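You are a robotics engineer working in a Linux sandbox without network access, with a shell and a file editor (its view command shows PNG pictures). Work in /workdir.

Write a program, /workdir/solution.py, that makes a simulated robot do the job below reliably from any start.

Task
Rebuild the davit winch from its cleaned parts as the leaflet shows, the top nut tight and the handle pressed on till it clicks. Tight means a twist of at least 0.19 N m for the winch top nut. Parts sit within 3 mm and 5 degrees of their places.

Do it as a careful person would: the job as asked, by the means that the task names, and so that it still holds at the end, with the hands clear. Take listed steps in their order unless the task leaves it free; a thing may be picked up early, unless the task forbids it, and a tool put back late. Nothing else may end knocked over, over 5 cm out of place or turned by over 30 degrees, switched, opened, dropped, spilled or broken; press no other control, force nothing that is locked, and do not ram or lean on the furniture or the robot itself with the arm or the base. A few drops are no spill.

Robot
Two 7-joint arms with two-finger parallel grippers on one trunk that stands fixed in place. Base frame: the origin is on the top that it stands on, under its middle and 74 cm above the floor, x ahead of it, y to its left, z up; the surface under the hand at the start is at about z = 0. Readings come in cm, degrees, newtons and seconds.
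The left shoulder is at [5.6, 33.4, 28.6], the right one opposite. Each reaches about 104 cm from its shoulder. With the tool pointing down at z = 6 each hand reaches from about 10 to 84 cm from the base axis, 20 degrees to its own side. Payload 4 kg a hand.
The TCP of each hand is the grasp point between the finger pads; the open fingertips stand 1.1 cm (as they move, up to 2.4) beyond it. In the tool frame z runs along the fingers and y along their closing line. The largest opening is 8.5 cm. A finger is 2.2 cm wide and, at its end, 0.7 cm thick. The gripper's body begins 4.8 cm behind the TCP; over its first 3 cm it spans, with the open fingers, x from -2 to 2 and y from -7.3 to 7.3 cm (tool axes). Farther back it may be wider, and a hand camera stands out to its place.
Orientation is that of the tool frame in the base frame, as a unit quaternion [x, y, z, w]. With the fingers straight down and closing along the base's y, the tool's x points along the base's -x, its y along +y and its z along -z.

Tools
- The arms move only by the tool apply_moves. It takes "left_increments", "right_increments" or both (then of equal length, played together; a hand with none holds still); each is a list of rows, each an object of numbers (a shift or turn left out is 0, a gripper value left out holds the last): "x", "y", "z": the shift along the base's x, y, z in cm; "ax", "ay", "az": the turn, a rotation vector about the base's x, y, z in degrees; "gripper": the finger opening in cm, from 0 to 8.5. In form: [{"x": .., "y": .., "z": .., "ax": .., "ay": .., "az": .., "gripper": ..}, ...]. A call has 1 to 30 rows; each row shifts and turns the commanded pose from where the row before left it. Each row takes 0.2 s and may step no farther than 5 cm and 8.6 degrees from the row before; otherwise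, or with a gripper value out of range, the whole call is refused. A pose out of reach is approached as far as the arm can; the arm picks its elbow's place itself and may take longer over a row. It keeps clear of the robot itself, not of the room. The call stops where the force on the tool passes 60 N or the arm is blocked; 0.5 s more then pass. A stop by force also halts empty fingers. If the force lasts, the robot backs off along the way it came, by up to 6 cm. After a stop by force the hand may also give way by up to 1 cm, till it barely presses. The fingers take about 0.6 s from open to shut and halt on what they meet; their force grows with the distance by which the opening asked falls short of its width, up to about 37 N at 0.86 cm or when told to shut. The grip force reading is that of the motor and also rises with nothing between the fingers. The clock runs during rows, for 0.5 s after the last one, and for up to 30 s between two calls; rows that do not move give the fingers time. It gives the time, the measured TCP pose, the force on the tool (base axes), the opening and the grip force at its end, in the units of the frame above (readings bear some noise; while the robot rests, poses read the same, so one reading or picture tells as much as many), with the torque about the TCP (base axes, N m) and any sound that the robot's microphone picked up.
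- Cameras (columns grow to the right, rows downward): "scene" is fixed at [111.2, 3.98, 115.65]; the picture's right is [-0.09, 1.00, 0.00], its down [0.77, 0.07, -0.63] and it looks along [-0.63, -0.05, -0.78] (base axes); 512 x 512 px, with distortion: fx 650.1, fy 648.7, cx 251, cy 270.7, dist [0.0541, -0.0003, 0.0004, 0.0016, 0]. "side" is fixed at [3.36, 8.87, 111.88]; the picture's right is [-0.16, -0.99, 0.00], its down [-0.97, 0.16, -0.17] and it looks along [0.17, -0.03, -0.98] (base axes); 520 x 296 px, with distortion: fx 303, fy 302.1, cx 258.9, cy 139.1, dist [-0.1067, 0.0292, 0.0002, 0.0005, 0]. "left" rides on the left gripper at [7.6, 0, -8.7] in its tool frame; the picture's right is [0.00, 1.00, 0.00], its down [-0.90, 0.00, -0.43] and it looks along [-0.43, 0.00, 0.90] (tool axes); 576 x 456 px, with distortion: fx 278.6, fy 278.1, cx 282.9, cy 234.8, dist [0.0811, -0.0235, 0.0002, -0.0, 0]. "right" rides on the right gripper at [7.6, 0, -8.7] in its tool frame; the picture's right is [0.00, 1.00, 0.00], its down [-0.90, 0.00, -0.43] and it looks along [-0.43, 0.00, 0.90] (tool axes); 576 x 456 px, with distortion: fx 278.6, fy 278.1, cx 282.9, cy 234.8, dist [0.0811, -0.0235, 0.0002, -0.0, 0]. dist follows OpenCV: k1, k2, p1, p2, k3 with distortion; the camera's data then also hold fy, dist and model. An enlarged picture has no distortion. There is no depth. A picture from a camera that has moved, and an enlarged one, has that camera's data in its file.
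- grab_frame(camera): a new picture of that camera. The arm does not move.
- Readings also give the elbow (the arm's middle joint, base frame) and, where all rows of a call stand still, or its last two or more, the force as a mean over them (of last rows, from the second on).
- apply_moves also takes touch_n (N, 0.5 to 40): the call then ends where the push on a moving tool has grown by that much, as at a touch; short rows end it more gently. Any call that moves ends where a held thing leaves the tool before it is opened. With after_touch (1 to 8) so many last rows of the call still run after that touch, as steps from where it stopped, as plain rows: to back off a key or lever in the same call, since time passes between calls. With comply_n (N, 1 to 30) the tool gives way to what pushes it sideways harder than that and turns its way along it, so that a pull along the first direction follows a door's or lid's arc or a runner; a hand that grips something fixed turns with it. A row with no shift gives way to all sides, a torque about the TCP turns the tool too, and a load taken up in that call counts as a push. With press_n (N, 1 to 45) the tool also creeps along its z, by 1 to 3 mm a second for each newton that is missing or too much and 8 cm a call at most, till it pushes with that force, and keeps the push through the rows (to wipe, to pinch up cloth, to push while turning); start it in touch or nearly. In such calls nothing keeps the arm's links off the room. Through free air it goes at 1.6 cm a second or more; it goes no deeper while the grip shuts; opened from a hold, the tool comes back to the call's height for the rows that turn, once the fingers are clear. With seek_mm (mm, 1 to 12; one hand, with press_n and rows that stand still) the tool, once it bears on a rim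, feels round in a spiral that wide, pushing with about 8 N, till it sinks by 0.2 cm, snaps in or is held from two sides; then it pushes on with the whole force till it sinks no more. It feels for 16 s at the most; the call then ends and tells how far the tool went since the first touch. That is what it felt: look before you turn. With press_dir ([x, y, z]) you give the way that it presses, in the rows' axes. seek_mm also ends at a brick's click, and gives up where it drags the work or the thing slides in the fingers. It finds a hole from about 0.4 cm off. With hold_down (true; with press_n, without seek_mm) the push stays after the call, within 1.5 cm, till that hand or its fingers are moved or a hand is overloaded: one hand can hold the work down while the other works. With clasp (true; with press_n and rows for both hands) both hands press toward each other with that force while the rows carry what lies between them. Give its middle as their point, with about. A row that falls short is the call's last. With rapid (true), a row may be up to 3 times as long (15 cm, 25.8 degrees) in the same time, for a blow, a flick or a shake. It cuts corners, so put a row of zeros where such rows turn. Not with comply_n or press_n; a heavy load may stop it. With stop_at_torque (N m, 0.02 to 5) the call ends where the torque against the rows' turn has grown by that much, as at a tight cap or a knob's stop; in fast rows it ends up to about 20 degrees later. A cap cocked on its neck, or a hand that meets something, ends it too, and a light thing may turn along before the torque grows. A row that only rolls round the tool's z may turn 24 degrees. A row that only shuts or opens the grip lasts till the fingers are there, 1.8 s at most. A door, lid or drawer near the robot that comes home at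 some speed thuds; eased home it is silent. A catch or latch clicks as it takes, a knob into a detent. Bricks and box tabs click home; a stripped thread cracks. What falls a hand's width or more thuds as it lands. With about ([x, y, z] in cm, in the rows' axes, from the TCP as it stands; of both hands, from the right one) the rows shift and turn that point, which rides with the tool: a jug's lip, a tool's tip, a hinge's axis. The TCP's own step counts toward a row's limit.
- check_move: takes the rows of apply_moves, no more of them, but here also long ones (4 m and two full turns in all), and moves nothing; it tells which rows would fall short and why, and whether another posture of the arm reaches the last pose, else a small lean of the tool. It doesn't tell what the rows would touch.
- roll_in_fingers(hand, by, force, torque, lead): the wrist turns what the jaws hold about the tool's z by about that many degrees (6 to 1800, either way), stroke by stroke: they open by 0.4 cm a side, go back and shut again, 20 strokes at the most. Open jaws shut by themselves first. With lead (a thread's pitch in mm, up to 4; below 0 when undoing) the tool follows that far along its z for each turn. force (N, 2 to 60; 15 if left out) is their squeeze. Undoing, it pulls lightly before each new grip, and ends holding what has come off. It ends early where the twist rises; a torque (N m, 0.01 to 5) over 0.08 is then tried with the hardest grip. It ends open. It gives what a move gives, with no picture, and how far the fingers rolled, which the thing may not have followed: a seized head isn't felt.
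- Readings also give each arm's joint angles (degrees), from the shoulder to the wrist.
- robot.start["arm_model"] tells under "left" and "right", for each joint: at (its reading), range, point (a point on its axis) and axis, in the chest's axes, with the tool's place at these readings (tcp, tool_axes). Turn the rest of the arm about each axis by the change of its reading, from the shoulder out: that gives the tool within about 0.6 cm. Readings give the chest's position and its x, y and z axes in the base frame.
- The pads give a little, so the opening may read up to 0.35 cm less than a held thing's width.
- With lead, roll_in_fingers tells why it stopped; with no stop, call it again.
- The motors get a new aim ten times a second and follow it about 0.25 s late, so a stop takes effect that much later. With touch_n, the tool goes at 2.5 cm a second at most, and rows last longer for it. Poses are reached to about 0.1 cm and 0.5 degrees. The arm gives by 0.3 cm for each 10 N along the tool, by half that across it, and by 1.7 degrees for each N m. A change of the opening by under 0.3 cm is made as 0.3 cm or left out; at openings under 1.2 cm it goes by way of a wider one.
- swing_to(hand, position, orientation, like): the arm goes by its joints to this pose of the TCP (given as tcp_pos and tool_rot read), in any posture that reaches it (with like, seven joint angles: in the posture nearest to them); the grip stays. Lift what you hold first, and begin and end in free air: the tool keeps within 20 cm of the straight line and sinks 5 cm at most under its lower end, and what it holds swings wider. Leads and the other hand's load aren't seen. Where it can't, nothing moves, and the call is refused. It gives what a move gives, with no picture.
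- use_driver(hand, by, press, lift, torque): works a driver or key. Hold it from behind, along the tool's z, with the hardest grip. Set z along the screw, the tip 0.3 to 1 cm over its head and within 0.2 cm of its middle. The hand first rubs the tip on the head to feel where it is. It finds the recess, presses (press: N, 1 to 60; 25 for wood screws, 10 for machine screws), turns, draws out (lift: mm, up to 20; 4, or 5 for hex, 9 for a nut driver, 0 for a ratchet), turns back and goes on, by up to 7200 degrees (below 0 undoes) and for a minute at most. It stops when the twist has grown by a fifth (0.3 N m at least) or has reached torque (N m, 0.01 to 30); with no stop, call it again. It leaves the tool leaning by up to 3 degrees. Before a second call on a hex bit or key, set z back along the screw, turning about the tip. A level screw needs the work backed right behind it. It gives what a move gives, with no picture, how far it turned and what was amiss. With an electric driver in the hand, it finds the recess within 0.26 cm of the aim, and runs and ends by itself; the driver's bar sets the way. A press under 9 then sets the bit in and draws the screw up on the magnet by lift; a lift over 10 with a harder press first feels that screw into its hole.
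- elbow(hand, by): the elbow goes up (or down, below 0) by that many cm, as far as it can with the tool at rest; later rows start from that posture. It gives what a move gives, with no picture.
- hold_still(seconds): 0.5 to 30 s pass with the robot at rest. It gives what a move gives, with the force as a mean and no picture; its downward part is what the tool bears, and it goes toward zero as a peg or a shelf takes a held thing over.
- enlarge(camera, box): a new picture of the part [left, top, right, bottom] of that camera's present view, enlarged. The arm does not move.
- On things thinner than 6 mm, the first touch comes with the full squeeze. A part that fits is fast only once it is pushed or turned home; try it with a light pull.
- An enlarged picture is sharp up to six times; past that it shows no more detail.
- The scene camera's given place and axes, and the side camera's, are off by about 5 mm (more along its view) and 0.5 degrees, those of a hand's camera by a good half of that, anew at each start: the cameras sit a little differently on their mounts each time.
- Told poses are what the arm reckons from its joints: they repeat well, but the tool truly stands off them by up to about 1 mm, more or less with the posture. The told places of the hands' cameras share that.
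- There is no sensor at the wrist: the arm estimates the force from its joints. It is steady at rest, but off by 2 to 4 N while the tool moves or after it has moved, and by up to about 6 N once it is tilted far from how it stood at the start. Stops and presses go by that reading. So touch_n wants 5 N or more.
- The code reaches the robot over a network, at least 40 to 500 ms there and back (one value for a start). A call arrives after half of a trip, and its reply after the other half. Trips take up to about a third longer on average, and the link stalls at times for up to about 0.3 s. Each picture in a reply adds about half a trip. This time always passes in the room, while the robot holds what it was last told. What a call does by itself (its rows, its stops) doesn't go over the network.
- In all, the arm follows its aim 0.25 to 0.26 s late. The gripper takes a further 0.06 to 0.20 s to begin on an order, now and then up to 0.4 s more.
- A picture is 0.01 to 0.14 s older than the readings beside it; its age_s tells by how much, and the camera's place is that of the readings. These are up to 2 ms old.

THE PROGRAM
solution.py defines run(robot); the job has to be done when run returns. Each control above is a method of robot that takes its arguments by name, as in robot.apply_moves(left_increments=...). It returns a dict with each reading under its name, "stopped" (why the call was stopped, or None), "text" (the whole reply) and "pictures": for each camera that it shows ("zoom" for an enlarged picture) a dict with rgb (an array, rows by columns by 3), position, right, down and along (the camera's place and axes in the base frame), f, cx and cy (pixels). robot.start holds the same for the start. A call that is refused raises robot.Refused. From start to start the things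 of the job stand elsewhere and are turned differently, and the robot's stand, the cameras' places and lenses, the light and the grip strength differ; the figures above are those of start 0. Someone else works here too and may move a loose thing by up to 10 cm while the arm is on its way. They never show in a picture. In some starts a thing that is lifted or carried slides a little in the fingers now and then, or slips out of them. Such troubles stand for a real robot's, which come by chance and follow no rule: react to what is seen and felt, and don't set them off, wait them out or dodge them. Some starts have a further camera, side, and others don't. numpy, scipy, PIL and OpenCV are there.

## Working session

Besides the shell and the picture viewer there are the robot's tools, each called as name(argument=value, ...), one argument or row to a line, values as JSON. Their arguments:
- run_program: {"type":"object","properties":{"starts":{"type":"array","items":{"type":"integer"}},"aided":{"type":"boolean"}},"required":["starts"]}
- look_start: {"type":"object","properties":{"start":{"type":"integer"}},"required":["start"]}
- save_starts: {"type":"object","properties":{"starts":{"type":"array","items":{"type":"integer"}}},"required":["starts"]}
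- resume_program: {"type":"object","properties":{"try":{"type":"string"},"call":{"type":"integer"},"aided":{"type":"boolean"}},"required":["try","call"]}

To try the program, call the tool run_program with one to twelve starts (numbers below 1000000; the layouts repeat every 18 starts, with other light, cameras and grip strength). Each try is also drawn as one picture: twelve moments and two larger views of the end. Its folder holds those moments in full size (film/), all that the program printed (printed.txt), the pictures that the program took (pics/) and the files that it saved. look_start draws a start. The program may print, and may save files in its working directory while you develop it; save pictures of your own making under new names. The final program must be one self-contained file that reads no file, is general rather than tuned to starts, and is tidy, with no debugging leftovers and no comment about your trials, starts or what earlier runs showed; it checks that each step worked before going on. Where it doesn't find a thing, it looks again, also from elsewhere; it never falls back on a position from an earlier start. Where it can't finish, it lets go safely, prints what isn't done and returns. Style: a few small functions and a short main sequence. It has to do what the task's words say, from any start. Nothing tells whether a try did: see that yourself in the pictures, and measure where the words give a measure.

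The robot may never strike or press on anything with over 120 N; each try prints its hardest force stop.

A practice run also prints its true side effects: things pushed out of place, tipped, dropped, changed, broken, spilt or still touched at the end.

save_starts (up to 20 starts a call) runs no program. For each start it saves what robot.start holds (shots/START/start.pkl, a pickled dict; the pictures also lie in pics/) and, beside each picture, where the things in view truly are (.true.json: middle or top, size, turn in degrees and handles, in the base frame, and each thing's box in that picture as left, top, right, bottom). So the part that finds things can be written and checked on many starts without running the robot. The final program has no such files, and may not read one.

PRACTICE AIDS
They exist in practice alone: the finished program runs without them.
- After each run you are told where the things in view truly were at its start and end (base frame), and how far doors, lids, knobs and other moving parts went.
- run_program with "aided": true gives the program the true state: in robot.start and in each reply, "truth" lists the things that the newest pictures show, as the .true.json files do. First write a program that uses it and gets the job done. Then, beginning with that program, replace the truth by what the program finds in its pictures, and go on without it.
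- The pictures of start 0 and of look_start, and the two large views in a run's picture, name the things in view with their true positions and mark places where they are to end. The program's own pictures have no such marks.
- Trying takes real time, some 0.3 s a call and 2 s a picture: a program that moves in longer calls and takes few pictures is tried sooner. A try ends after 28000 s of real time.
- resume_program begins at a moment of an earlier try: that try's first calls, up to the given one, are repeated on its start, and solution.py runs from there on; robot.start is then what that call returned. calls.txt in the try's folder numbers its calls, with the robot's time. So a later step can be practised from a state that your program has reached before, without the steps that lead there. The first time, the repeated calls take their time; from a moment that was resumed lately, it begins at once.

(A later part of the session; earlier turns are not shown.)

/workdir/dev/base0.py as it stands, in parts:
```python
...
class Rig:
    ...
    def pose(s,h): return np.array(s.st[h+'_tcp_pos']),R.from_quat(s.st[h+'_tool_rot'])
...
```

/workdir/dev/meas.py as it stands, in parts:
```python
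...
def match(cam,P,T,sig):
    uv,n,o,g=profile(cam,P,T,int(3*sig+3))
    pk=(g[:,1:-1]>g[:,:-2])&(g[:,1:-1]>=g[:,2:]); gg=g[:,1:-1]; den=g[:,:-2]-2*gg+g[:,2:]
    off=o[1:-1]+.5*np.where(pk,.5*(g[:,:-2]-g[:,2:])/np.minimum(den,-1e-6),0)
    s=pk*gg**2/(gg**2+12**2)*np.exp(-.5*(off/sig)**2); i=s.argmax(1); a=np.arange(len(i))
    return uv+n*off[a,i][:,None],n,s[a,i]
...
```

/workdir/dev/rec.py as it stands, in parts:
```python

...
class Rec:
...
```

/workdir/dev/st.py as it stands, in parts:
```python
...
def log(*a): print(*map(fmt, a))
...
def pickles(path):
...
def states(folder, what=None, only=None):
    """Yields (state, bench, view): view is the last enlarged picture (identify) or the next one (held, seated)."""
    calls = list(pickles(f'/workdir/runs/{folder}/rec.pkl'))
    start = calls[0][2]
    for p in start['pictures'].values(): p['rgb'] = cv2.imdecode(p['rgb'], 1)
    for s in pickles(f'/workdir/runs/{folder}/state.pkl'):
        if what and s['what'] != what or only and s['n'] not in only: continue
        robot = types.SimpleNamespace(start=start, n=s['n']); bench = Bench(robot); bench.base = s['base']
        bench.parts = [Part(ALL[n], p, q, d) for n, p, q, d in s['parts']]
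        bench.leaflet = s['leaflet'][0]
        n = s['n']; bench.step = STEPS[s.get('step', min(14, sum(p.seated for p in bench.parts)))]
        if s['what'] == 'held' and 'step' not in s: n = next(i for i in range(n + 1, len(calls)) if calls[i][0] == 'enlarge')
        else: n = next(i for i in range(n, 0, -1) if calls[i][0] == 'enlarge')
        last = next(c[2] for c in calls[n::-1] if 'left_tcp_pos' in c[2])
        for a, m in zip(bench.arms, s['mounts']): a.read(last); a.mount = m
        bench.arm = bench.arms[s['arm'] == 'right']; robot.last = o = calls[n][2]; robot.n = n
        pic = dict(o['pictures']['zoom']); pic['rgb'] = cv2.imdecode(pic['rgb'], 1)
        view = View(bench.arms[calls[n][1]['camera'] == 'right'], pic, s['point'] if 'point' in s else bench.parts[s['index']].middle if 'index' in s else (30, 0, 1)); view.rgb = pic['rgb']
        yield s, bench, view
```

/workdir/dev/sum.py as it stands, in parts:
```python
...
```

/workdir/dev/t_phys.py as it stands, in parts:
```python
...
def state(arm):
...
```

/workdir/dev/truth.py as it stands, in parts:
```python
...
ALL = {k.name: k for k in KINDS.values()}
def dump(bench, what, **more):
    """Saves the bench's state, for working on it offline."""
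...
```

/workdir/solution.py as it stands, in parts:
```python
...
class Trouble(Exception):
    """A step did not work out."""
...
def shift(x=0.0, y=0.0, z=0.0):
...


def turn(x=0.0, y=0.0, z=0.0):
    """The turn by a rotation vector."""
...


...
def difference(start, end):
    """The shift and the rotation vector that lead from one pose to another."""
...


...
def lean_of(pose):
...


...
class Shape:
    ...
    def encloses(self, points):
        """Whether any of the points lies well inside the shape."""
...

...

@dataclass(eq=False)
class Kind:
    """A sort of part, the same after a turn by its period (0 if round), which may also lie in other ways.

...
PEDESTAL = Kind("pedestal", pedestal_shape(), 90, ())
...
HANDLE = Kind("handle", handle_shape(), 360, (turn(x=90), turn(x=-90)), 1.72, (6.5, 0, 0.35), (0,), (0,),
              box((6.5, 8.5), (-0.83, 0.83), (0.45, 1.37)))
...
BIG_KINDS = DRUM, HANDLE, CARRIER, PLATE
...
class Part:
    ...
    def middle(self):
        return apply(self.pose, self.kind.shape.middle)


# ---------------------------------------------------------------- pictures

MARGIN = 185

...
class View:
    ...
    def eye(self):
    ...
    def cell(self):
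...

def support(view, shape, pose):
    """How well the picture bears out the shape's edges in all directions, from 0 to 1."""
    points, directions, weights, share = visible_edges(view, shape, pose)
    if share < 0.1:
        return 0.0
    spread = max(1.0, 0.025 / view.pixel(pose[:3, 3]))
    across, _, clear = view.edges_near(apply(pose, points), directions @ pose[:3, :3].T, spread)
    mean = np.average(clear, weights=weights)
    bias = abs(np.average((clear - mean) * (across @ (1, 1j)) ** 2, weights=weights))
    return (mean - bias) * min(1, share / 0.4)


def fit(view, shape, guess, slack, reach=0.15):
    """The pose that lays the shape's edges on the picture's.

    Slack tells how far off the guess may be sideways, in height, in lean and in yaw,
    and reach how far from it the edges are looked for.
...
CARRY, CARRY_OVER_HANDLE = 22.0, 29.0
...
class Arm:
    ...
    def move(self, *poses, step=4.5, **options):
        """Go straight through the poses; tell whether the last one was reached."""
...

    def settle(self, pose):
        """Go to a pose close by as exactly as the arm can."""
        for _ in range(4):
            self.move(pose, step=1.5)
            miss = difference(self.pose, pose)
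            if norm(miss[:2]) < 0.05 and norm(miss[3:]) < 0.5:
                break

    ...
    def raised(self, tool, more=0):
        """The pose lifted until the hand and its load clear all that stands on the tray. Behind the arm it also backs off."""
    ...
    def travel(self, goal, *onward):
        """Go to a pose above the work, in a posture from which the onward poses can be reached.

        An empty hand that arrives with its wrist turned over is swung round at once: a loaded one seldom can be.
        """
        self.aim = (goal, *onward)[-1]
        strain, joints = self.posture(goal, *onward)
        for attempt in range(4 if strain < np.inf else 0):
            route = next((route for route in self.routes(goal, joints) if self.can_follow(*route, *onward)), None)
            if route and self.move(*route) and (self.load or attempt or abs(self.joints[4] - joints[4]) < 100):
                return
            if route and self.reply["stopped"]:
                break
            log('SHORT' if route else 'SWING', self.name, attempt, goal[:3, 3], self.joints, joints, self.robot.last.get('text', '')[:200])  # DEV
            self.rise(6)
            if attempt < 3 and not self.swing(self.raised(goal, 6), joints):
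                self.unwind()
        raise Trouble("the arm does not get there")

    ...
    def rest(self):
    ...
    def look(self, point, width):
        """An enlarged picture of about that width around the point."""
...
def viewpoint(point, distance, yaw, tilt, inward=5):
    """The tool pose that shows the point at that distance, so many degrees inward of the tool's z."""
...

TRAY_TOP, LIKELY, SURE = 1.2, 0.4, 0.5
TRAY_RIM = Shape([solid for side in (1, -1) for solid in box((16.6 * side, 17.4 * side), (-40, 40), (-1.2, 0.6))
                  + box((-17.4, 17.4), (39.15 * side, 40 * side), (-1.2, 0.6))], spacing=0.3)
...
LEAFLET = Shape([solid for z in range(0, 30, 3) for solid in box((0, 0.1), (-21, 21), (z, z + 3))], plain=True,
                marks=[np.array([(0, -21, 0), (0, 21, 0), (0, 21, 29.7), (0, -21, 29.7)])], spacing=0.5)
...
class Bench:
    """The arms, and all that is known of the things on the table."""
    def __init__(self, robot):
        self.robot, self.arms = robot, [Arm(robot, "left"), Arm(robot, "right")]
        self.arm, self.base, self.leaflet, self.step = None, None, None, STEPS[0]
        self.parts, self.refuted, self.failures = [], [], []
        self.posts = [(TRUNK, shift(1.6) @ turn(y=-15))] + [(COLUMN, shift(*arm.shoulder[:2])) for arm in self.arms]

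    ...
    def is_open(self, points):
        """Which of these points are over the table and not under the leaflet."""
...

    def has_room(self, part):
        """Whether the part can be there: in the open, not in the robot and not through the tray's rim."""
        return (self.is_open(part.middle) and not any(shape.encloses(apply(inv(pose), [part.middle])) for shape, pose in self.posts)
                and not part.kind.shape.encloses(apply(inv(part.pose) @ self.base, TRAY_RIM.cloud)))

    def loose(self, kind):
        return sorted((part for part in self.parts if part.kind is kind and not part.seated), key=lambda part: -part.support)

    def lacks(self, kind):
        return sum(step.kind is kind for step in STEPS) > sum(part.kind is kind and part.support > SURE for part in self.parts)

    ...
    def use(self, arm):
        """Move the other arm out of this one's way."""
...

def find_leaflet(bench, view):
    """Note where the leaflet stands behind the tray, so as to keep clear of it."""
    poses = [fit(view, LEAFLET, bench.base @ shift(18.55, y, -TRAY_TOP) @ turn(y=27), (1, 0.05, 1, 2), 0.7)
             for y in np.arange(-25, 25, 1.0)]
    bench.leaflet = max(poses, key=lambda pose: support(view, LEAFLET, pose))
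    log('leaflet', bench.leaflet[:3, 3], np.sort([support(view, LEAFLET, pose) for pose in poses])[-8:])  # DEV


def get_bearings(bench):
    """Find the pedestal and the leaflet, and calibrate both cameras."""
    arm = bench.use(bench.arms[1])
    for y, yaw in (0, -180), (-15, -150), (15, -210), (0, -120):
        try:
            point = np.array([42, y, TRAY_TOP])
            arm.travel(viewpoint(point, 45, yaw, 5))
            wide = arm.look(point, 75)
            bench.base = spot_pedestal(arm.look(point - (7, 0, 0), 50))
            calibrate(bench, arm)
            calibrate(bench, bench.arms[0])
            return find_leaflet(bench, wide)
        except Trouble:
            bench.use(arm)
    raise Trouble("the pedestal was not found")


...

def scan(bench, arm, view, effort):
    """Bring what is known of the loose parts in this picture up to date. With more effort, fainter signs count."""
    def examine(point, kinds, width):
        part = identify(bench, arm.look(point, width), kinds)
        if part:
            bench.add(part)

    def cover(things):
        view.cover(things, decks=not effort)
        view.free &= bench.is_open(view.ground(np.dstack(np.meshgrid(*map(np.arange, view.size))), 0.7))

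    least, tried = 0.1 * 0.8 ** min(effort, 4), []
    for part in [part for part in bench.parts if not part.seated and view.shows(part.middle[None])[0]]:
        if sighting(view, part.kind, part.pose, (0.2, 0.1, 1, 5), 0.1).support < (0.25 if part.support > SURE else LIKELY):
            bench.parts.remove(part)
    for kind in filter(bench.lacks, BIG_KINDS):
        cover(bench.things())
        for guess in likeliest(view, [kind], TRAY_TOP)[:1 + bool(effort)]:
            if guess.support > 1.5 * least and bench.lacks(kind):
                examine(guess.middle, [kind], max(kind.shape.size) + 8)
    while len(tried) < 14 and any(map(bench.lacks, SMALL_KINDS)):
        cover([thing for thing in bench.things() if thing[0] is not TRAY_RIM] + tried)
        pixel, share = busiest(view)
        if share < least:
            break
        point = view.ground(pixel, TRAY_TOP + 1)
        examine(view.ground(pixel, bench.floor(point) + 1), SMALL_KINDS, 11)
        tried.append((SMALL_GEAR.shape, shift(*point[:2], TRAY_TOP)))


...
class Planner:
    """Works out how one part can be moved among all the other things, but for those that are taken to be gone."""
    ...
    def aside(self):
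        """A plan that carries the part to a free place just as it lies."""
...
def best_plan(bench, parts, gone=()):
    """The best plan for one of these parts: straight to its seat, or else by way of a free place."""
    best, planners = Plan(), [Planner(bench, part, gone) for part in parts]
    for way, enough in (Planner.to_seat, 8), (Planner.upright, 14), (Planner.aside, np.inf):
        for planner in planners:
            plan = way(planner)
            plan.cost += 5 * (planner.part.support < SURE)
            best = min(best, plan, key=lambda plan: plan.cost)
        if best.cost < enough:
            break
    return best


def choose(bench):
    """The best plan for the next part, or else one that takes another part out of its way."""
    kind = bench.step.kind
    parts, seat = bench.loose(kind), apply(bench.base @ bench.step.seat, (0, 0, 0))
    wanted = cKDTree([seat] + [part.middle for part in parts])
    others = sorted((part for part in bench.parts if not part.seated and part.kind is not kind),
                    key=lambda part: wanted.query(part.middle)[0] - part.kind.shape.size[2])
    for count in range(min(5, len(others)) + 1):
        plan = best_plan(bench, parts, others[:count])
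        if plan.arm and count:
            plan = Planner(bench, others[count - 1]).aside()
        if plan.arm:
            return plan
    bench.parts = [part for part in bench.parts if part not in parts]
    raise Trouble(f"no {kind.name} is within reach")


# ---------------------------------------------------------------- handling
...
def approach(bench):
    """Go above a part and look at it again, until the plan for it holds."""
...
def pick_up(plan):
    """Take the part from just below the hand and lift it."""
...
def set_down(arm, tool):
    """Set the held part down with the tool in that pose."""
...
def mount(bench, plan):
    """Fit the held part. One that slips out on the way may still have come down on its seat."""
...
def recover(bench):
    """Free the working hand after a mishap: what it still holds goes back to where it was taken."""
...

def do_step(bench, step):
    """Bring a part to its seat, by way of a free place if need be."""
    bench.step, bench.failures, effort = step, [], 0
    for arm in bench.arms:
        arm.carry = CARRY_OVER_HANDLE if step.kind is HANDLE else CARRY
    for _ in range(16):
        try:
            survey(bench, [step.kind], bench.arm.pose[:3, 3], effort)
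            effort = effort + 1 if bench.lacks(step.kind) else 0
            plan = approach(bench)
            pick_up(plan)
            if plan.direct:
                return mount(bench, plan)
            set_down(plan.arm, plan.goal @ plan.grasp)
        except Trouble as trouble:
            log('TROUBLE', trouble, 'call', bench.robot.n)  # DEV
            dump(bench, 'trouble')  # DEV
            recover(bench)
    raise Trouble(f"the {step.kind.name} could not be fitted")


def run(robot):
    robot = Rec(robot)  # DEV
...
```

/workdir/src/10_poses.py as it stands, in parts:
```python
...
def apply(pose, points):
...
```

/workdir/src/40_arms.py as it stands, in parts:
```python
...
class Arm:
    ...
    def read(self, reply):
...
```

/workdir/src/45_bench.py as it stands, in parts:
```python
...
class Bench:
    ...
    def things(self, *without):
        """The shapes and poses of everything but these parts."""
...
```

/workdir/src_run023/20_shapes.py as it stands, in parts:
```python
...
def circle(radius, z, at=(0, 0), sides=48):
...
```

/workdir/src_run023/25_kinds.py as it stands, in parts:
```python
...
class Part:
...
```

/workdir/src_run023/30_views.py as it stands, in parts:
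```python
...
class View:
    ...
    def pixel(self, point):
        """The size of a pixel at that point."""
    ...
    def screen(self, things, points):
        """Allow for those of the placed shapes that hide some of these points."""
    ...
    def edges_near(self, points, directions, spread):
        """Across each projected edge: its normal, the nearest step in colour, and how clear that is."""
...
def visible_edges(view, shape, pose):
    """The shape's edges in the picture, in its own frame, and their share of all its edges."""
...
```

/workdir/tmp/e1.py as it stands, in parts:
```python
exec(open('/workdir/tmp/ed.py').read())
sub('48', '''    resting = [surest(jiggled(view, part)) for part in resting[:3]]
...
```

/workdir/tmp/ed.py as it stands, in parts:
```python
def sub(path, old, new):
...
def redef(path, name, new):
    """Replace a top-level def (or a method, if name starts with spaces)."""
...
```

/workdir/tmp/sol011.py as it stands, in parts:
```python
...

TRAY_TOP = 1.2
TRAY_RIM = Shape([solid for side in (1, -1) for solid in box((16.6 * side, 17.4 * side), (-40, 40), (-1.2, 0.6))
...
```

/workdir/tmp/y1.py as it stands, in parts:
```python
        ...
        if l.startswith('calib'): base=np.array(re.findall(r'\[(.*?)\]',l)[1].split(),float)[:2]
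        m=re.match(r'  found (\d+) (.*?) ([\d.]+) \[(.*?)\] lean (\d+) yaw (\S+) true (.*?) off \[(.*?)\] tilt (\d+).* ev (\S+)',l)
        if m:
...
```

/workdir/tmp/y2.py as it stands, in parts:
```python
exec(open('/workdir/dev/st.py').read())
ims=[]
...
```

View /workdir/tmp/a.png

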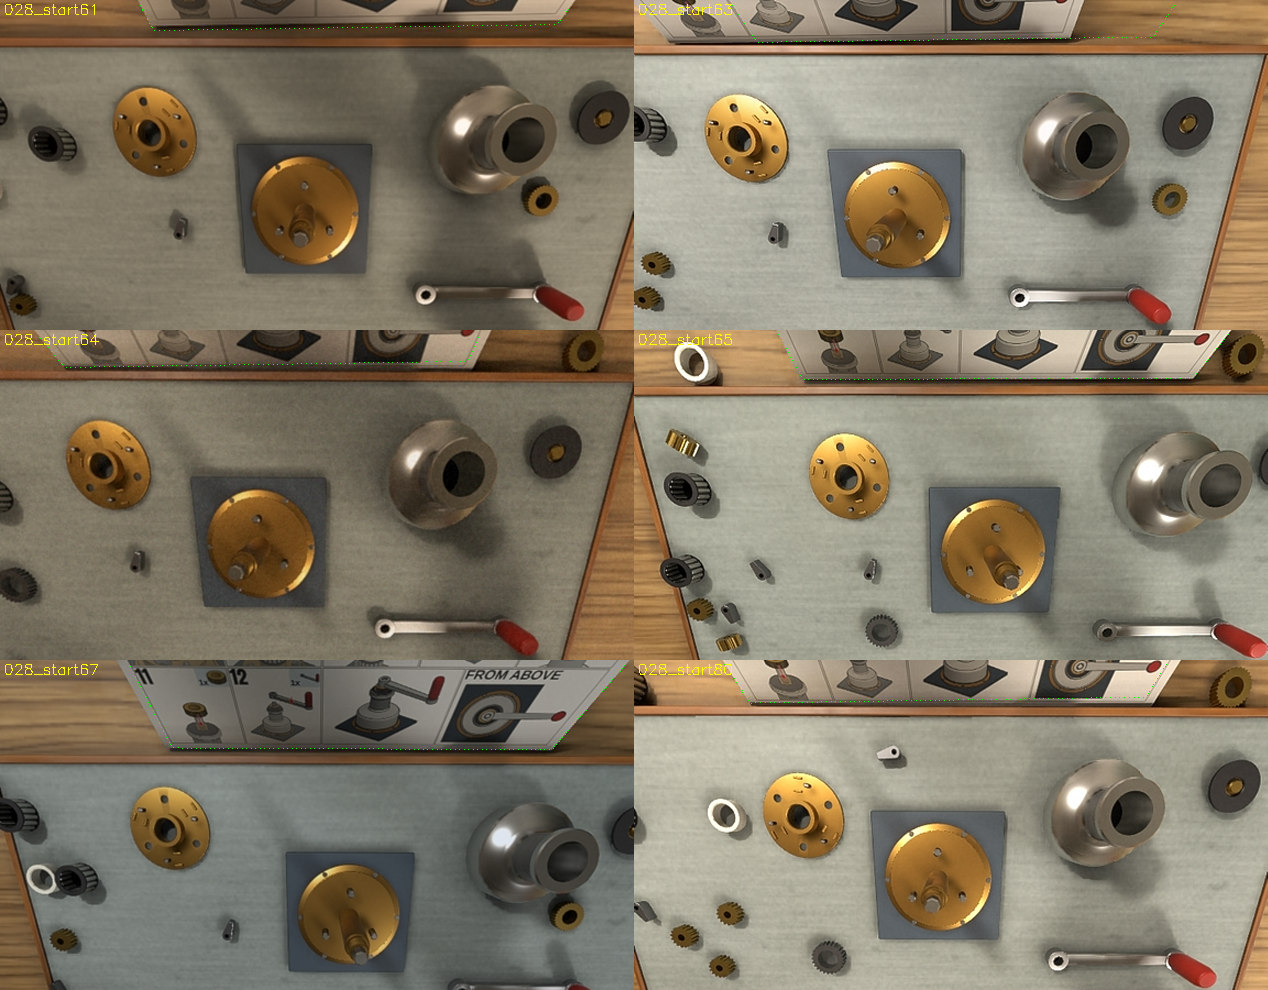

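```bash
cd /workdir && ls runs/*/rec.pkl | wc -l; for f in runs/*/rec.pkl; do d=$(dirname $f); [ -f $d/state.pkl ] && echo -n "$(basename $d) "; done; cat > tmp/y3.py <<'E'
exec(open('/workdir/dev/st.py').read())
import re
def feats(view, shape, pose):
    points, directions, weights, share = visible_edges(view, shape, pose)
    spread = max(1.0, 0.025 / view.pixel(pose[:3, 3]))
    across, px, clear = view.edges_near(apply(pose, points), directions @ pose[:3, :3].T, spread)
    mean = np.average(clear, weights=weights)
    b2 = abs(np.average((clear - mean) * (across @ (1, 1j)) ** 2, weights=weights))
    u = (px - np.average(px, 0, weights)) @ (1, 1j); u /= abs(u) + 1e-9
    return mean, b2, abs(np.average((clear - mean) * u, weights=weights)), share, weights.sum()
out=[]
for f in sys.argv[1:]:
    found={}
    for l in open(f'/workdir/runs/{f}/log.txt'):
        m=re.match(r'  found (\d+) (.*?) ([\d.]+) \[(.*?)\] lean (\d+)',l)
        if m: found[int(m[1])]=(m[2],float(m[3]),np.array(m[4].split(),float),int(m[5]))
    S=list(pickles(f'/workdir/runs/{f}/state.pkl'))
    for s,b,v in states(f,'identify',list(found)):
        k,sup,mid,lean=found[s['n']]
        c=[Part(ALL[n],p,q) for t in S if t['n']>s['n'] for n,p,q,d in t['parts'] if n==k and norm(Part(ALL[n],p).middle-mid)<0.02]
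        if not c: continue
        known=b.parts[s['known']] if s['known'] is not None else None
        v.screen(b.things(known), circle(1.5, v.point[2] + 0.5, v.point, 12))
        print(f[4:],s['n'],k.replace(' ','_'),sup,lean,'known' if known else 'scan',*np.round(feats(v,c[0].kind.shape,c[0].pose),2),np.round(mid,1),flush=True)
E
(OMP_NUM_THREADS=1 python3 tmp/y3.py 028_start61 028_start63 028_start64 > tmp/f1.txt &  OMP_NUM_THREADS=1 python3 tmp/y3.py 028_start65 028_start67 028_start80 > tmp/f2.txt; wait); echo; cat tmp/f1.txt tmp/f2.txt | awk '$5>45'; cat tmp/f1.txt tmp/f2.txt | awk '$5<=45' | sort -k9 -n -r | head -12;  cat tmp/f1.txt tmp/f2.txt | awk '$5<=45' | sort -k4 -n | head -12
```

```text
44
011_start9 014_start27 014_start28 016_start37 016_start39 016_start43 019_start45 019_start47 019_start49 019_start50 021_start46 022_start53 022_start55 022_start58 022_start60 023_start54 023_start56 023_start57 023_start66 025_start8 026_start8 027_start26 028_start61 028_start63 028_start64 028_start65 028_start67 028_start80 
start61 44 pawl 0.42 102 scan 0.63 0.16 0.19 1.0 8.9 [50.1 41.4  0.8]
start61 76 pawl 0.65 90 scan 0.68 0.03 0.05 1.0 9.08 [16.1 -1.7  0.5]
start61 78 spacer 0.45 97 scan 0.74 0.14 0.12 1.0 12.39 [ 25.6 -16.7   3. ]
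start61 401 bearing 0.73 80 known 0.87 0.06 0.11 0.86 11.47 [38.2  1.1  7. ]
start61 461 bearing 0.6 90 scan 0.64 0.04 0.02 1.0 14.87 [38.  17.3  2.9]
start63 49 spacer 0.64 102 scan 0.8 0.09 0.17 1.0 12.28 [54.  28.2  1.8]
start63 61 pawl 0.46 109 scan 0.72 0.2 0.21 1.0 8.58 [17.1 44.8  0.7]
start63 69 spacer 0.41 93 scan 0.52 0.06 0.1 1.0 14.31 [55.  25.1  1.7]
start63 76 handle 0.41 94 scan 0.52 0.07 0.07 0.91 59.16 [30.6  7.7  2.7]
start63 78 spacer 0.43 100 scan 0.76 0.19 0.18 1.0 12.39 [ 24.2 -11.4   3.1]
start63 79 pawl 0.4 109 scan 0.62 0.18 0.17 1.0 8.4 [16.5 15.2  0.7]
start63 80 pawl 0.47 109 scan 0.68 0.16 0.16 1.0 8.68 [16.6 21.8  0.8]
start64 73 spacer 0.48 99 scan 0.71 0.08 0.23 0.85 7.49 [ 25.8 -11.6   3. ]
start64 85 pawl 0.45 101 scan 0.7 0.19 0.22 1.0 8.7 [ 53.2 -30.8   0.7]
start64 93 pawl 0.43 108 scan 0.67 0.19 0.21 1.0 8.67 [ 17.2 -32.4   1. ]
start64 120 pawl 0.47 108 scan 0.72 0.2 0.19 1.0 8.6 [17.1 42.4  0.7]
start64 125 pawl 0.42 103 scan 0.68 0.21 0.23 1.0 8.73 [53.8 44.9  0.9]
start64 423 pawl 0.44 107 scan 0.66 0.17 0.16 1.0 8.92 [ 17.9 -30.1   0.7]
start65 46 small_gear 0.76 90 scan 0.77 0.01 0.02 1.0 23.86 [46.9 28.8  2.5]
start65 60 small_gear 0.66 90 scan 0.68 0.03 0.0 1.0 23.11 [23.7 28.8  2.5]
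start65 61 pawl 0.48 104 scan 0.69 0.15 0.15 1.0 8.7 [17.2 34.   0.8]
start65 437 pawl 0.41 101 scan 0.62 0.16 0.2 1.0 8.9 [ 52.6 -43.4   0.8]
start65 451 spacer 0.47 78 scan 0.73 0.11 0.16 1.0 12.42 [ 19.6 -41.6   3. ]
start65 489 bearing 0.75 90 scan 0.83 0.08 0.06 1.0 13.68 [34.6 30.2  3. ]
start67 55 handle 0.41 111 scan 0.59 0.13 0.04 0.92 41.75 [11.9 14.6  1.9]
start67 59 pawl 0.47 107 scan 0.71 0.19 0.12 1.0 8.69 [13.  34.7  0.7]
start67 60 pawl 0.51 90 scan 0.61 0.11 0.18 0.71 5.28 [10.6  7.8  0.5]
start67 73 handle 0.42 94 scan 0.51 0.05 0.06 0.92 59.76 [25.6 -5.   2.8]
start67 76 spacer 0.43 99 scan 0.74 0.16 0.16 1.0 12.39 [ 19.1 -21.6   3. ]
start80 73 spacer 0.42 99 scan 0.73 0.17 0.17 0.99 12.22 [ 24.1 -16.8   3. ]
start80 263 spacer 0.53 99 scan 0.62 0.03 0.14 0.67 9.55 [53.8 33.1  1.8]
start80 388 pawl 0.47 102 scan 0.74 0.22 0.16 1.0 8.78 [18.  39.4  0.8]
start80 393 pawl 0.65 90 scan 0.71 0.06 0.02 0.69 6.55 [37.   3.8  5.5]
start80 443 pawl 0.41 107 scan 0.64 0.18 0.21 1.0 8.91 [ 18.  -35.2   0.7]
start65 50 pawl 0.62 0 scan 0.68 0.07 0.18 1.0 10.84 [32.9 23.4  1.9]
start80 49 pawl 0.64 0 scan 0.67 0.04 0.14 1.0 10.99 [31.6 37.3  1.9]
start65 92 handle 0.55 0 scan 0.59 0.04 0.13 1.0 64.38 [ 24.9 -27.5   4.9]
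start61 43 bearing 0.68 0 scan 0.72 0.04 0.12 1.0 23.76 [43.  28.6  2.5]
start67 49 pawl 0.75 0 scan 0.78 0.03 0.11 1.0 10.14 [20.2 34.7  1.9]
start65 569 drum 0.47 0 scan 0.52 0.05 0.1 1.0 61.19 [34.9 15.9  6.4]
start80 80 drum 0.64 0 scan 0.64 0.0 0.09 1.0 61.0 [ 42.8 -15.8   6.4]
start67 537 handle 0.53 0 known 0.56 0.04 0.08 0.92 51.3 [ 20.8 -25.8   4.9]
start65 83 drum 0.59 0 scan 0.63 0.03 0.08 1.0 62.07 [ 42.4 -24.    6.4]
start64 48 large_gear 0.48 0 scan 0.51 0.02 0.08 1.0 33.89 [30.8 36.5  1.9]
start64 43 bearing 0.69 0 scan 0.73 0.04 0.08 1.0 23.79 [41.  36.3  2.5]
start63 44 bearing 0.66 0 scan 0.73 0.07 0.08 1.0 23.74 [45.6 33.4  2.5]
start65 569 drum 0.47 0 scan 0.52 0.05 0.1 1.0 61.19 [34.9 15.9  6.4]
start64 48 large_gear 0.48 0 scan 0.51 0.02 0.08 1.0 33.89 [30.8 36.5  1.9]
start67 391 drum 0.53 0 known 0.56 0.02 0.05 0.98 56.43 [ 38.1 -22.6   6.4]
start67 515 handle 0.53 0 known 0.55 0.01 0.07 0.9 50.5 [ 20.7 -25.9   4.9]
start67 537 handle 0.53 0 known 0.56 0.04 0.08 0.92 51.3 [ 20.8 -25.8   4.9]
start80 47 small_gear 0.53 0 scan 0.55 0.02 0.07 1.0 19.08 [28.4 33.1  1.9]
start80 226 carrier 0.54 19 scan 0.63 0.03 0.02 1.0 94.4 [38.7  8.5  3.5]
start65 92 handle 0.55 0 scan 0.59 0.04 0.13 1.0 64.38 [ 24.9 -27.5   4.9]
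start67 404 drum 0.55 0 scan 0.59 0.04 0.07 1.0 62.12 [ 38.6 -22.9   6.4]
start67 83 drum 0.56 0 scan 0.58 0.03 0.07 1.0 61.87 [ 38.2 -22.6   6.4]
start65 76 large_gear 0.58 0 scan 0.62 0.04 0.05 1.0 33.99 [25.   9.   1.9]
start80 46 small_gear 0.58 0 scan 0.59 0.01 0.06 1.0 18.86 [31.4 26.8  1.9]
```

```bash
cd /workdir && (OMP_NUM_THREADS=1 python3 tmp/y3.py 022_start53 022_start55 022_start58 022_start60 019_start45 019_start47 019_start49 > tmp/f3.txt 2>&1 &  OMP_NUM_THREADS=1 python3 tmp/y3.py 023_start54 023_start56 023_start57 023_start66 019_start50 021_start46 > tmp/f4.txt 2>&1; wait); cat tmp/f3.txt tmp/f4.txt | awk '$5>45' | cut -c1-120
```

```text
start55 69 handle 0.47 88 scan 0.54 0.02 0.12 0.73 46.54 [40.8  5.3  2.1]
start55 77 spacer 0.48 100 scan 0.73 0.09 0.21 0.88 7.76 [ 26.  -11.5   3. ]
start55 355 pawl 0.52 90 scan 0.59 0.07 0.07 1.0 5.39 [13.4 29.2  0.5]
start55 360 pawl 0.67 90 known 0.7 0.03 0.19 1.0 6.35 [13.  29.   0.5]
start55 368 pawl 0.69 90 known 0.7 0.01 0.09 1.0 6.19 [13.3 29.1  0.5]
start55 383 spacer 0.41 90 scan 0.47 0.06 0.12 1.0 12.41 [13.4 30.5  1.7]
start55 393 pawl 0.58 90 scan 0.69 0.04 0.05 0.89 5.33 [12.3 29.7  0.5]
start55 398 spacer 0.45 91 known 0.59 0.09 0.14 0.98 12.01 [12.7 29.7  1.7]
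start55 425 pawl 0.75 90 known 0.84 0.09 0.04 1.0 6.37 [27.8 30.4  1.7]
start55 538 bearing 0.66 90 scan 0.74 0.08 0.04 1.0 13.99 [34.3 26.2  2.9]
start58 59 pawl 0.73 90 scan 0.8 0.07 0.04 1.0 7.07 [15.6 38.   0.5]
start60 87 handle 0.41 109 scan 0.52 0.06 0.06 0.84 39.75 [ 42.1 -40.7   2.8]
start45 79 handle 0.45 95 scan 0.54 0.04 0.07 0.82 52.98 [30.6  7.5  2.5]
start47 45 small_gear 0.7 90 scan 0.71 0.01 0.02 1.0 23.85 [47.  28.8  2.5]
start47 62 small_gear 0.62 90 scan 0.64 0.02 0.01 1.0 23.09 [23.7 28.8  2.5]
start47 77 pawl 0.41 90 scan 0.47 0.06 0.2 1.0 7.94 [ 24.2 -20.3   1.7]
start54 46 pawl 0.41 102 scan 0.6 0.15 0.18 1.0 8.91 [50.1 31.6  0.8]
start54 48 pawl 0.52 90 scan 0.71 0.19 0.07 1.0 6.0 [30.  28.2  1.7]
start54 330 pawl 0.75 90 known 0.78 0.03 0.07 1.0 9.24 [27.8 19.7  1.7]
start56 47 pawl 0.64 90 scan 0.67 0.03 0.04 1.0 8.43 [27.4 13.1  1.7]
start57 71 handle 0.44 94 scan 0.52 0.03 0.08 0.8 51.83 [30.6  2.4  2.5]
start66 47 spacer 0.49 104 scan 0.78 0.13 0.17 1.0 12.42 [54.9 15.1  1.8]
start66 50 pawl 0.54 90 scan 0.56 0.02 0.06 1.0 5.34 [37.  10.6  1.7]
start66 69 spacer 0.48 103 scan 0.79 0.15 0.17 1.0 12.25 [54.9 11.6  1.8]
start50 73 handle 0.56 90 scan 0.57 0.01 0.04 1.0 60.35 [15.5 -5.7  1.3]
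start46 77 handle 0.41 94 scan 0.47 0.01 0.1 0.72 46.71 [30.5  7.4  2.1]
start46 79 spacer 0.42 100 scan 0.74 0.18 0.18 1.0 12.39 [ 24.1 -11.    3.1]
```

```bash
cd /workdir && python3 - <<'E'
exec(open('tmp/ed.py').read())
redef('30','support','''
def support(view, shape, pose):
    """How well the picture bears out the shape's edges in all directions, from 0 to 1.

    A lying part may show no more than a rectangle, as any corner does, so it has to be borne out on all its sides.
    """
    points, directions, weights, share = visible_edges(view, shape, pose)
    if share < 0.1:
        return 0.0
    spread = max(1.0, 0.025 / view.pixel(pose[:3, 3]))
    across, pixels, clear = view.edges_near(apply(pose, points), directions @ pose[:3, :3].T, spread)
    mean = np.average(clear, weights=weights)
    slants, sides = (across @ (1, 1j)) ** 2, np.exp(1j * np.angle((pixels - np.average(pixels, 0, weights)) @ (1, 1j)))
    slanted, lopsided = (abs(np.average((clear - mean) * ways, weights=weights)) for ways in (slants, sides))
    return (mean - slanted - (lean_of(pose) > 45) * 1.3 * max(0, lopsided - 0.05)) * min(1, share / 0.4)
''')
sub('45','TRAY_TOP, LIKELY, SURE = 1.2, 0.4, 0.5','TRAY_TOP = 1.2')
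sub('25','''@dataclass(eq=False)
class Part:
''','''LIKELY, SURE = 0.4, 0.5


@dataclass(eq=False)
class Part:
    """A part as it was last seen, and how well the picture bore it out."""
''')
sub('25','''        return apply(self.pose, self.kind.shape.middle)
''','''        return apply(self.pose, self.kind.shape.middle)

    @property
    def sure(self):
        return self.seated or self.support > SURE
''')
sub('45','part.kind is kind and part.support > SURE','part.kind is kind and part.sure')
redef('45','    has_room','''
    def has_room(self, part):
        """Whether the part can be there: in the open, and not in the robot, the tray's rim or the pedestal."""
        shape, placed = part.kind.shape, inv(self.base) @ part.pose
        return self.is_open(part.middle) and not (any(post.encloses(apply(inv(pose), [part.middle])) for post, pose in self.posts)
                                                  or shape.encloses(apply(inv(placed), TRAY_RIM.cloud))
                                                  or lean_of(placed) > 45 and PEDESTAL.shape.encloses(apply(placed, shape.cloud)))
''')
sub('45','''self.parts, self.refuted, self.failures = [], [], []''','''self.parts, self.refuted, self.failures, self.effort = [], [], [], 0''')
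sub('48','(0.25 if part.support > SURE else LIKELY)','(0.25 if part.sure else LIKELY)')
sub('50','5 * (planner.part.support < SURE)','5 * (not planner.part.sure)')
redef('48','survey','''
def survey(bench, wanted, near):
    """Look over the table, beginning near that point, until no part of the wanted kinds is lacking.

    After a search in vain the views come from other sides, and take in the table behind the arms.
    """
    cells = [(apply(bench.base, (x, y, 0)), (180, 130, 230)[bench.effort % 3], tilt)
             for x, tilt in ((9, 5), (-15, -10)) for y in (31, 0, -31)]
    cells += [(arm.shoulder * (0.5, 1, 0), 90, 35) for arm in bench.arms if bench.effort]
    for point, yaw, tilt in sorted(cells, key=lambda cell: norm(cell[0] - near)):
        across = point[1] - bench.base[1, 3]
        arm = bench.use(bench.arm if abs(across) < 15 else bench.arms[int(across < 0)])
        arm.travel(viewpoint(point, 40, yaw * arm.side, tilt))
        arm.rest()
        scan(bench, arm, arm.look(point, 41 + 10 * (bench.effort > 1)))
        if not any(map(bench.lacks, wanted)):
            break
    bench.effort = bench.effort + 1 if any(map(bench.lacks, wanted)) else 0
    bench.parts = [part for part in bench.parts if part.sure or bench.lacks(part.kind)]
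''')
sub('48','def scan(bench, arm, view, effort):','def scan(bench, arm, view):')
sub('48','decks=not effort','decks=not bench.effort')
sub('48','min(effort, 4)','min(bench.effort, 4)')
sub('48','bool(effort)]','bool(bench.effort)]')
redef('48','find_leaflet','''
def find_leaflet(bench, arm):
    """Note where the leaflet stands behind the tray, so as to keep clear of it."""
    point = apply(bench.base, (22, 0, 8))
    arm.travel(viewpoint(point, 47, 180 * arm.side, 28, 15))
    arm.rest()
    view = arm.look(point, 100)
    poses = [fit(view, LEAFLET, bench.base @ shift(18.55, y, -TRAY_TOP) @ turn(y=27), (1, 0.05, 1, 2), 0.7)
             for y in np.arange(-25, 25, 1.0)]
    bench.leaflet = max(poses, key=lambda pose: support(view, LEAFLET, pose))
    log('leaflet', bench.robot.n, difference(np.eye(4), bench.leaflet), sorted({(round(support(view, LEAFLET, pose), 2).item(), round(pose[1, 3])) for pose in poses})[::-1][:8])  # DEV
''')
sub('48','''            wide = arm.look(point, 75)
''','')
sub('48','return find_leaflet(bench, wide)','return find_leaflet(bench, bench.arms[0])')
redef('50','choose','''
def choose(bench):
    """The best plan for the next part, or else one that takes another part out of its way."""
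    kind = bench.step.kind
    parts, seat = bench.loose(kind), apply(bench.base @ bench.step.seat, (0, 0, 0))
    wanted, plan, gone = cKDTree([seat] + [part.middle for part in parts]), best_plan(bench, parts), []
    others = sorted((part for part in bench.parts if not part.seated and part.kind is not kind),
                    key=lambda part: wanted.query(part.middle)[0] - part.kind.shape.size[2])[:5]
    while others and not plan.arm:
        gone.append(others.pop(0))
        if best_plan(bench, parts, gone).arm:
            plan = Planner(bench, gone.pop()).aside()
    if not plan.arm:
        bench.parts = [part for part in bench.parts if part.sure and part not in parts]
        raise Trouble(f"no {kind.name} is within reach")
    return plan
''')
redef('60','do_step','''
def do_step(bench, step):
    """Bring a part to its seat, by way of a free place if need be. Big parts are kept track of, as they may be in the way."""
    bench.step, bench.failures = step, []
    for arm in bench.arms:
        arm.carry = CARRY_OVER_HANDLE if step.kind is HANDLE else CARRY
    for _ in range(16):
        try:
            wanted = set(BIG_KINDS) - {part.kind for part in bench.parts} | {step.kind}
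            if any(map(bench.lacks, wanted)):
                survey(bench, wanted, bench.arm.pose[:3, 3])
            plan = approach(bench)
            pick_up(plan)
            if plan.direct:
                return mount(bench, plan)
            set_down(plan.arm, plan.goal @ plan.grasp)
        except Trouble as trouble:
            log('TROUBLE', trouble, 'call', bench.robot.n)  # DEV
            dump(bench, 'trouble')  # DEV
            recover(bench)
    raise Trouble(f"the {step.kind.name} could not be fitted")
''')
sub('40','''    def settle(self, pose):''','''    def follow(self, route):
        """Go along a route, and feel the way on its last leg if that leads down among the things."""
        *way, goal = route
        if self.raised(goal)[2, 3] < goal[2, 3] + 0.5:
            return self.move(*route)
        return self.move(*way) and self.move(goal, step=1, touch_n=20)

    def settle(self, pose):''')
sub('40','if route and self.move(*route) and','if route and self.follow(route) and')
E
grep -n "SURE" src/*.py | cut -c1-140; cat > tmp/test_leaf.py <<'E'

def run(robot):
    robot = Rec(robot)
    bench = Bench(robot)
    get_bearings(bench)
    print([l for l in open('log.txt') if l.startswith(('leaflet','SWING','SHORT'))])
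E
cat src/*.py dev/rec.py dev/truth.py tmp/test_leaf.py > solution.py; python3 dev/sum.py 028 | grep -A1 "start6[1457]\|start80" | cut -c1-1200
```

```text
src/25_kinds.py:65:LIKELY, SURE = 0.4, 0.5
src/25_kinds.py:82:        return self.seated or self.support > SURE
src/48_find.py:16:    if support(view, shape, pose) < SURE:
src/60_handling.py:70:        if found[0].support > SURE:
== 028_start61 The winch is rebuilt: the top nut is tight and the handle has clicked.
   SURVEY 17 lacks [] call 93 | aside large gear | +larg | TROUBLE the small gear is not in the fingers call 150 | +smal | +smal | aside small gear | +smal | +carr | +pawl | +pawl | aside pawl | aside pawl | +pawl | LOST the bearing is not in the fingers call 395 [36.58 2.51 22.04] | +bear[1.71, -1.07, 0.31, -78.15, 28.3, -49.44] | TROUBLE the bearing does not sit right call 401 | +bear | +spac | aside bearing | TROUBLE the bearing is not where it should be call 455 | +bear | +drum | +top | +top | +hand | press True
--
== 028_start64 The winch is rebuilt: the top nut is tight and the handle has clicked.
   SURVEY 17 lacks ['large gear'] call 93 | +larg | TROUBLE the small gear is not in the fingers call 161 | +smal | +smal | aside small gear | +smal | +carr | +pawl | aside pawl | +pawl | aside pawl | TROUBLE the pawl sits askew in the fingers call 371 | aside pawl | TROUBLE the pawl is not where it should be call 383 | TROUBLE the pawl is not where it should be call 388 | aside top nut | aside pawl | TROUBLE the pawl is not where it should be call 410 | TROUBLE no pawl is within reach call 411 | TROUBLE the pawl is not where it should be call 449 | TROUBLE no pawl is within reach call 450 | +pawl | +bear | +spac | +bear | +drum | +top | +top | +hand | pressFalse | press True
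== 028_start65 The winch is rebuilt: the top nut is tight and the handle has clicked.
   SURVEY 16 lacks [] call 92 | +larg | +smal | aside small gear | +smal | aside small gear | +smal | +carr | +pawl | +pawl | aside pawl | +pawl | +bear | +spac | TROUBLE the bearing is not in the fingers call 404 | TROUBLE no bearing is within reach call 446 | aside bearing | +bear | SWING | LOST the drum is not in the fingers call 549 [34.84 -4.92 28.95] | TROUBLE the drum is not where it should be call 555 | +drum | +top | TROUBLE the top nut is not in the fingers call 649 | +top | +hand | press True
== 028_start67 The winch is rebuilt: the top nut is tight and the handle has clicked.
   SURVEY 17 lacks [] call 91 | +larg | +smal | +smal | +smal | +carr | +pawl | +pawl | aside pawl | +pawl | +bear | +spac | +bear | TROUBLE the drum is not in the fingers call 397 | +drum | +top | TROUBLE the top nut is not in the fingers call 466 | +top | TROUBLE the handle is not in the fingers call 520 | TROUBLE the handle is not in the fingers call 542 | +hand | pressFalse | press True
== 028_start80 The winch is rebuilt: the top nut is tight and the handle has clicked.
   SURVEY 15 lacks ['pawl'] call 94 | +larg | +smal | +smal | +smal | LOST the carrier is not in the fingers call 214 [36.32 2.59 21.11] | TROUBLE the carrier is not where it should be call 220 | +carr | +pawl | aside pawl | +pawl | TROUBLE no pawl is within reach call 420 | aside pawl | TROUBLE the pawl is not where it should be call 467 | SWING | TROUBLE the arm does not get there call 534 | aside pawl | TROUBLE the pawl is not in the fingers call 556 | TROUBLE no pawl is within reach call 597 | +pawl | +bear | +spac | +bear | +drum | +top | +top | +hand | press True
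```

```bash
cd /workdir && f(){ grep -v "^    play\|^  reject\|^  base\|found nothing" runs/028_start$1/log.txt | awk -v a="$2" -v b="$3" '{if (match($0,/(call|found|RESULT|held) [0-9]+/)) {split(substr($0,RSTART,RLENGTH),x," "); n=x[2]} if (n>=a && n<=b) print}' | sed 's/ None |/ |/' | cut -c1-150; }; echo 64; f 64 345 480; echo 65; f 65 400 495; echo 80; f 80 340 640
```

```text
64
  held 350 pawl 0.59 [ 0.05 -0.05 -0.03  0.08 -0.07  1.58] None
  lowered [ 0.05 -0.01 -0.01  0.2   0.16 -0.03] [ 2.4 -1.1  6.8]
  found 357 pawl 0.86 [32.49  6.38  5.79] lean 0 yaw -91 | pawl:0.86 pawl:0.86 pawl:0.48 ev 7.42
RESULT 357 pawl [ 0.21 -0.09  0.01 -0.04 -0.16 -0.94] None
PLAN aside pawl left 9.80 [19.61 39.19  1.9 ] tilt 26 w 1.17 yaw -158 142 [28.63 35.66  4.44] call 357 t 619.30
  found 363 pawl 0.71 [19.55 39.15  2.12] lean 13 yaw -148 | pawl:0.44 pawl:0.24 pawlL:0.20 ev 4.15
PLAN aside pawl left 12.75 [19.55 39.15  2.12] tilt 26 w 1.99 yaw 174 144 [27.99 36.07  4.66] call 363 t 742.20
  found 367 pawl 0.78 [19.52 39.16  2.13] lean 13 yaw -149 | pawl:0.78 pawlL:0.29 pawl:0.16 ev 6.02
  gripped 1.08 2.00
TROUBLE the pawl sits askew in the fingers call 371
  found 379 pawl 0.72 [19.68 39.13  2.19] lean 16 yaw 176 | pawl:0.62 pawl:0.39 pawlL:0.40 large g:0.06 spacer:0.07 top nut:0.10 bearing:0.10 small g:
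PLAN aside pawl left 19.58 [53.83 44.87  0.9 ] tilt 3 w 2.45 yaw -180 -56 [44.59 24.94  3.39] call 379 t 817.60
TROUBLE the pawl is not where it should be call 383
PLAN aside pawl left 24.96 [17.11 42.45  0.69] tilt 26 w 2.46 yaw -179 -149 [27.27 34.22  4.16] call 384 t 853.90
TROUBLE the pawl is not where it should be call 388
PLAN aside top nut right 4.56 [ 54.92 -27.32   0.6 ] tilt 0 w 3.51 yaw -164 -164 [ 36.22 -23.45   3.98] call 389 t 737.70
  found 395 top nut 0.63 [ 54.97 -27.39   0.59] lean 0 yaw 1 | top nut:0.63 top nut:0.63 top nutL:0.19 ev 11.48
  gripped 3.28 3.50
PLAN aside pawl right 23.12 [ 53.16 -30.83   0.7 ] tilt 0 w 2.44 yaw 180 120 [44.34 21.06  4.17] call 406 t 975.10
TROUBLE the pawl is not where it should be call 410
TROUBLE no pawl is within reach call 411
  found 423 pawl 0.44 [ 17.9  -30.11   0.69] lean 107 yaw -67 | pawlL:0.27 pawl:0.14 pawlL:0.13 large g:0.08 spacer:0.08 top nut:0.10 bearing:0.08 sma
  found 438 pawl 0.42 [53.85 45.11  0.91] lean 103 yaw 155 | pawlL:0.10 pawlL:0.18 bearingL:0.11 large g:0.04 spacer:0.05 top nut:0.05 bearing:0.06 sm
  found 445 pawl 0.71 [19.69 39.14  2.19] lean 16 yaw 176 | pawl:0.62 pawl:0.38 pawlL:0.42 large g:0.07 top nut:0.09 spacer:0.09 bearing:0.10 small g:
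PLAN aside pawl left 25.31 [ 17.9  -30.11   0.69] tilt 26 w 2.43 yaw 180 -180 [27.09 22.39  4.48] call 445 t 1075.70
TROUBLE the pawl is not where it should be call 449
TROUBLE no pawl is within reach call 450
  found 479 pawl 0.74 [19.66 39.15  2.12] lean 15 yaw 176 | pawl:0.63 pawl:0.39 pawlL:0.43 large g:0.06 spacer:0.10 top nut:0.08 bearing:0.11 small g:
PLAN aside pawl left 10.65 [19.66 39.15  2.12] tilt 38 w 1.17 yaw -13 -13 [29.06 36.13  4.31] call 479 t 1163.50
65
TROUBLE the bearing is not in the fingers call 404
  found 437 pawl 0.41 [ 52.62 -43.44   0.76] lean 101 yaw 51 | pawlL:0.22 pawlL:0.16 bearingL:0.17 large g:0.07 spacer:0.08 top nut:0.07 bearing:0.06 
TROUBLE no bearing is within reach call 446
  found 451 spacer 0.47 [ 19.65 -41.58   3.  ] lean 78 yaw -90 | pawlL:0.20 spacerL:0.31 spacerL:0.23 large g:0.05 spacer:0.05 top nut:0.05 bearing:0.
  found 489 bearing 0.75 [34.62 30.15  2.95] lean 90 yaw 179 | bearingL:0.75 bearingL:0.75 large gL:0.32 large g:0.13 spacer:0.24 top nut:0.13 small g
PLAN aside bearing left 4.19 [34.62 30.15  2.95] tilt 10 w 3.52 yaw 111 30 [32.54 23.92  4.23] call 489 t 957.90
  found 493 bearing 0.68 [34.55 30.2   2.95] lean 90 yaw -179 | bearingL:0.68 bearingL:0.68 bearingL:0.45 bearing:0.14 ev 7.59
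  gripped 3.53 3.52
80
PLAN aside pawl right 5.56 [48.69  6.44  1.9 ] tilt 0 w 2.44 yaw -157 -7 [37.62 17.32  4.17] call 352 t 662.00
  found 356 pawl 0.83 [48.74  6.49  1.91] lean 0 yaw 102 | pawl:0.83 pawl:0.83 pawl:0.35 ev 6.86
  gripped 2.45 2.44
  found 388 pawl 0.47 [18.03 39.42  0.77] lean 102 yaw -115 | pawlL:0.32 pawl:0.14 pawlL:0.13 large g:0.06 spacer:0.05 top nut:0.06 bearing:0.06 small
  found 393 pawl 0.65 [37.02  3.84  5.53] lean 90 yaw 139 | pawlL:0.46 pawlL:0.65 pawl:0.40 spacer:0.05 large g:0.08 bearing:0.04 top nut:0.05 small g
PLAN direct pawl right 3.51 [37.41 17.4   1.88] tilt 38 w 2.45 yaw 162 -180 [31.71  1.4   7.87] call 393 t 719.70
  found 399 pawl 0.81 [37.48 17.38  1.88] lean 0 yaw -107 | pawl:0.81 pawl:0.81 pawl:0.41 ev 6.29
  gripped 2.45 2.45
  held 410 pawl 0.63 [-0.01 -0.07  0.02  0.04  0.03 -0.08] None
  lowered [-0.02  0.01 -0.07  0.11 -0.19 -0.14] [ 1.  -0.4  5.4]
  found 420 pawl 0.91 [32.3   1.52  5.79] lean 0 yaw -91 | pawl:0.91 pawl:0.91 pawlL:0.54 ev 7.32
RESULT 420 pawl [ 0.01  0.1   0.01 -0.02  0.   -1.44] None
TROUBLE no pawl is within reach call 420
  found 443 pawl 0.41 [ 18.03 -35.2    0.68] lean 107 yaw -65 | pawlL:0.24 pawlL:0.25 spacerL:0.16 large g:0.04 spacer:0.04 top nut:0.05 bearing:0.06 
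PLAN aside pawl right 27.98 [ 18.03 -35.2    0.68] tilt 26 w 2.44 yaw 180 -150 [ 35.33 -28.83   4.47] call 463 t 873.60
TROUBLE the pawl is not where it should be call 467
  found 473 pawl 0.42 [ 18.03 -34.97   0.91] lean 102 yaw -24 | pawlL:0.23 pawlL:0.22 spacerL:0.28 large g:0.05 spacer:0.06 top nut:0.06 bearing:0.05 
  found 509 pawl 0.46 [18.   39.44  0.77] lean 102 yaw -114 | pawlL:0.32 spacerL:0.16 pawlL:0.12 large g:0.06 spacer:0.06 top nut:0.06 bearing:0.05 sm
  found 515 pawl 0.75 [-0.86 32.48  0.7 ] lean 0 yaw 22 | pawl:0.75 pawl:0.38 pawlL:0.23 large g:0.05 spacer:0.09 top nut:0.07 bearing:0.05 small g:0.
PLAN aside pawl left 13.40 [-0.86 32.48  0.7 ] tilt 52 w 1.17 yaw -152 -122 [26.42 29.65  4.15] call 515 t 992.50
SWING left 0 [-2.68 31.59  8.94] [ 33.9 -51.6  91.  110.2  27.7 100.3 131. ] [-159.76   69.06   67.99  129.43  -35.84   81.81 -121.69] left hand would
  found 526 pawl 0.74 [-0.98 32.44  0.7 ] lean 0 yaw 22 | pawl:0.74 pawl:0.74 pawl:0.40 ev 5.77
  gripped 1.19 1.17
TROUBLE the arm does not get there call 534
PLAN aside pawl left 18.34 [-0.98 32.51  0.71] tilt 52 w 2.26 yaw 146 86 [27.68 32.71  3.78] call 540 t 1051.00
  found 544 pawl 0.73 [-0.95 32.46  0.71] lean 0 yaw 22 | pawl:0.73 pawl:0.73 pawl:0.37 ev 5.95
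PLAN aside pawl left 16.26 [-0.95 32.46  0.71] tilt 52 w 1.17 yaw -152 -122 [26.42 29.65  4.15] call 544 t 1060.20
  found 549 pawl 0.76 [-0.94 32.44  0.71] lean 0 yaw 22 | pawl:0.76 pawl:0.76 pawl:0.40 ev 5.94
TROUBLE the pawl is not in the fingers call 556
TROUBLE no pawl is within reach call 597
  found 613 pawl 0.42 [ 18.02 -34.98   0.92] lean 102 yaw -24 | pawlL:0.22 pawlL:0.23 spacerL:0.27 large g:0.04 spacer:0.04 top nut:0.06 bearing:0.04 
```

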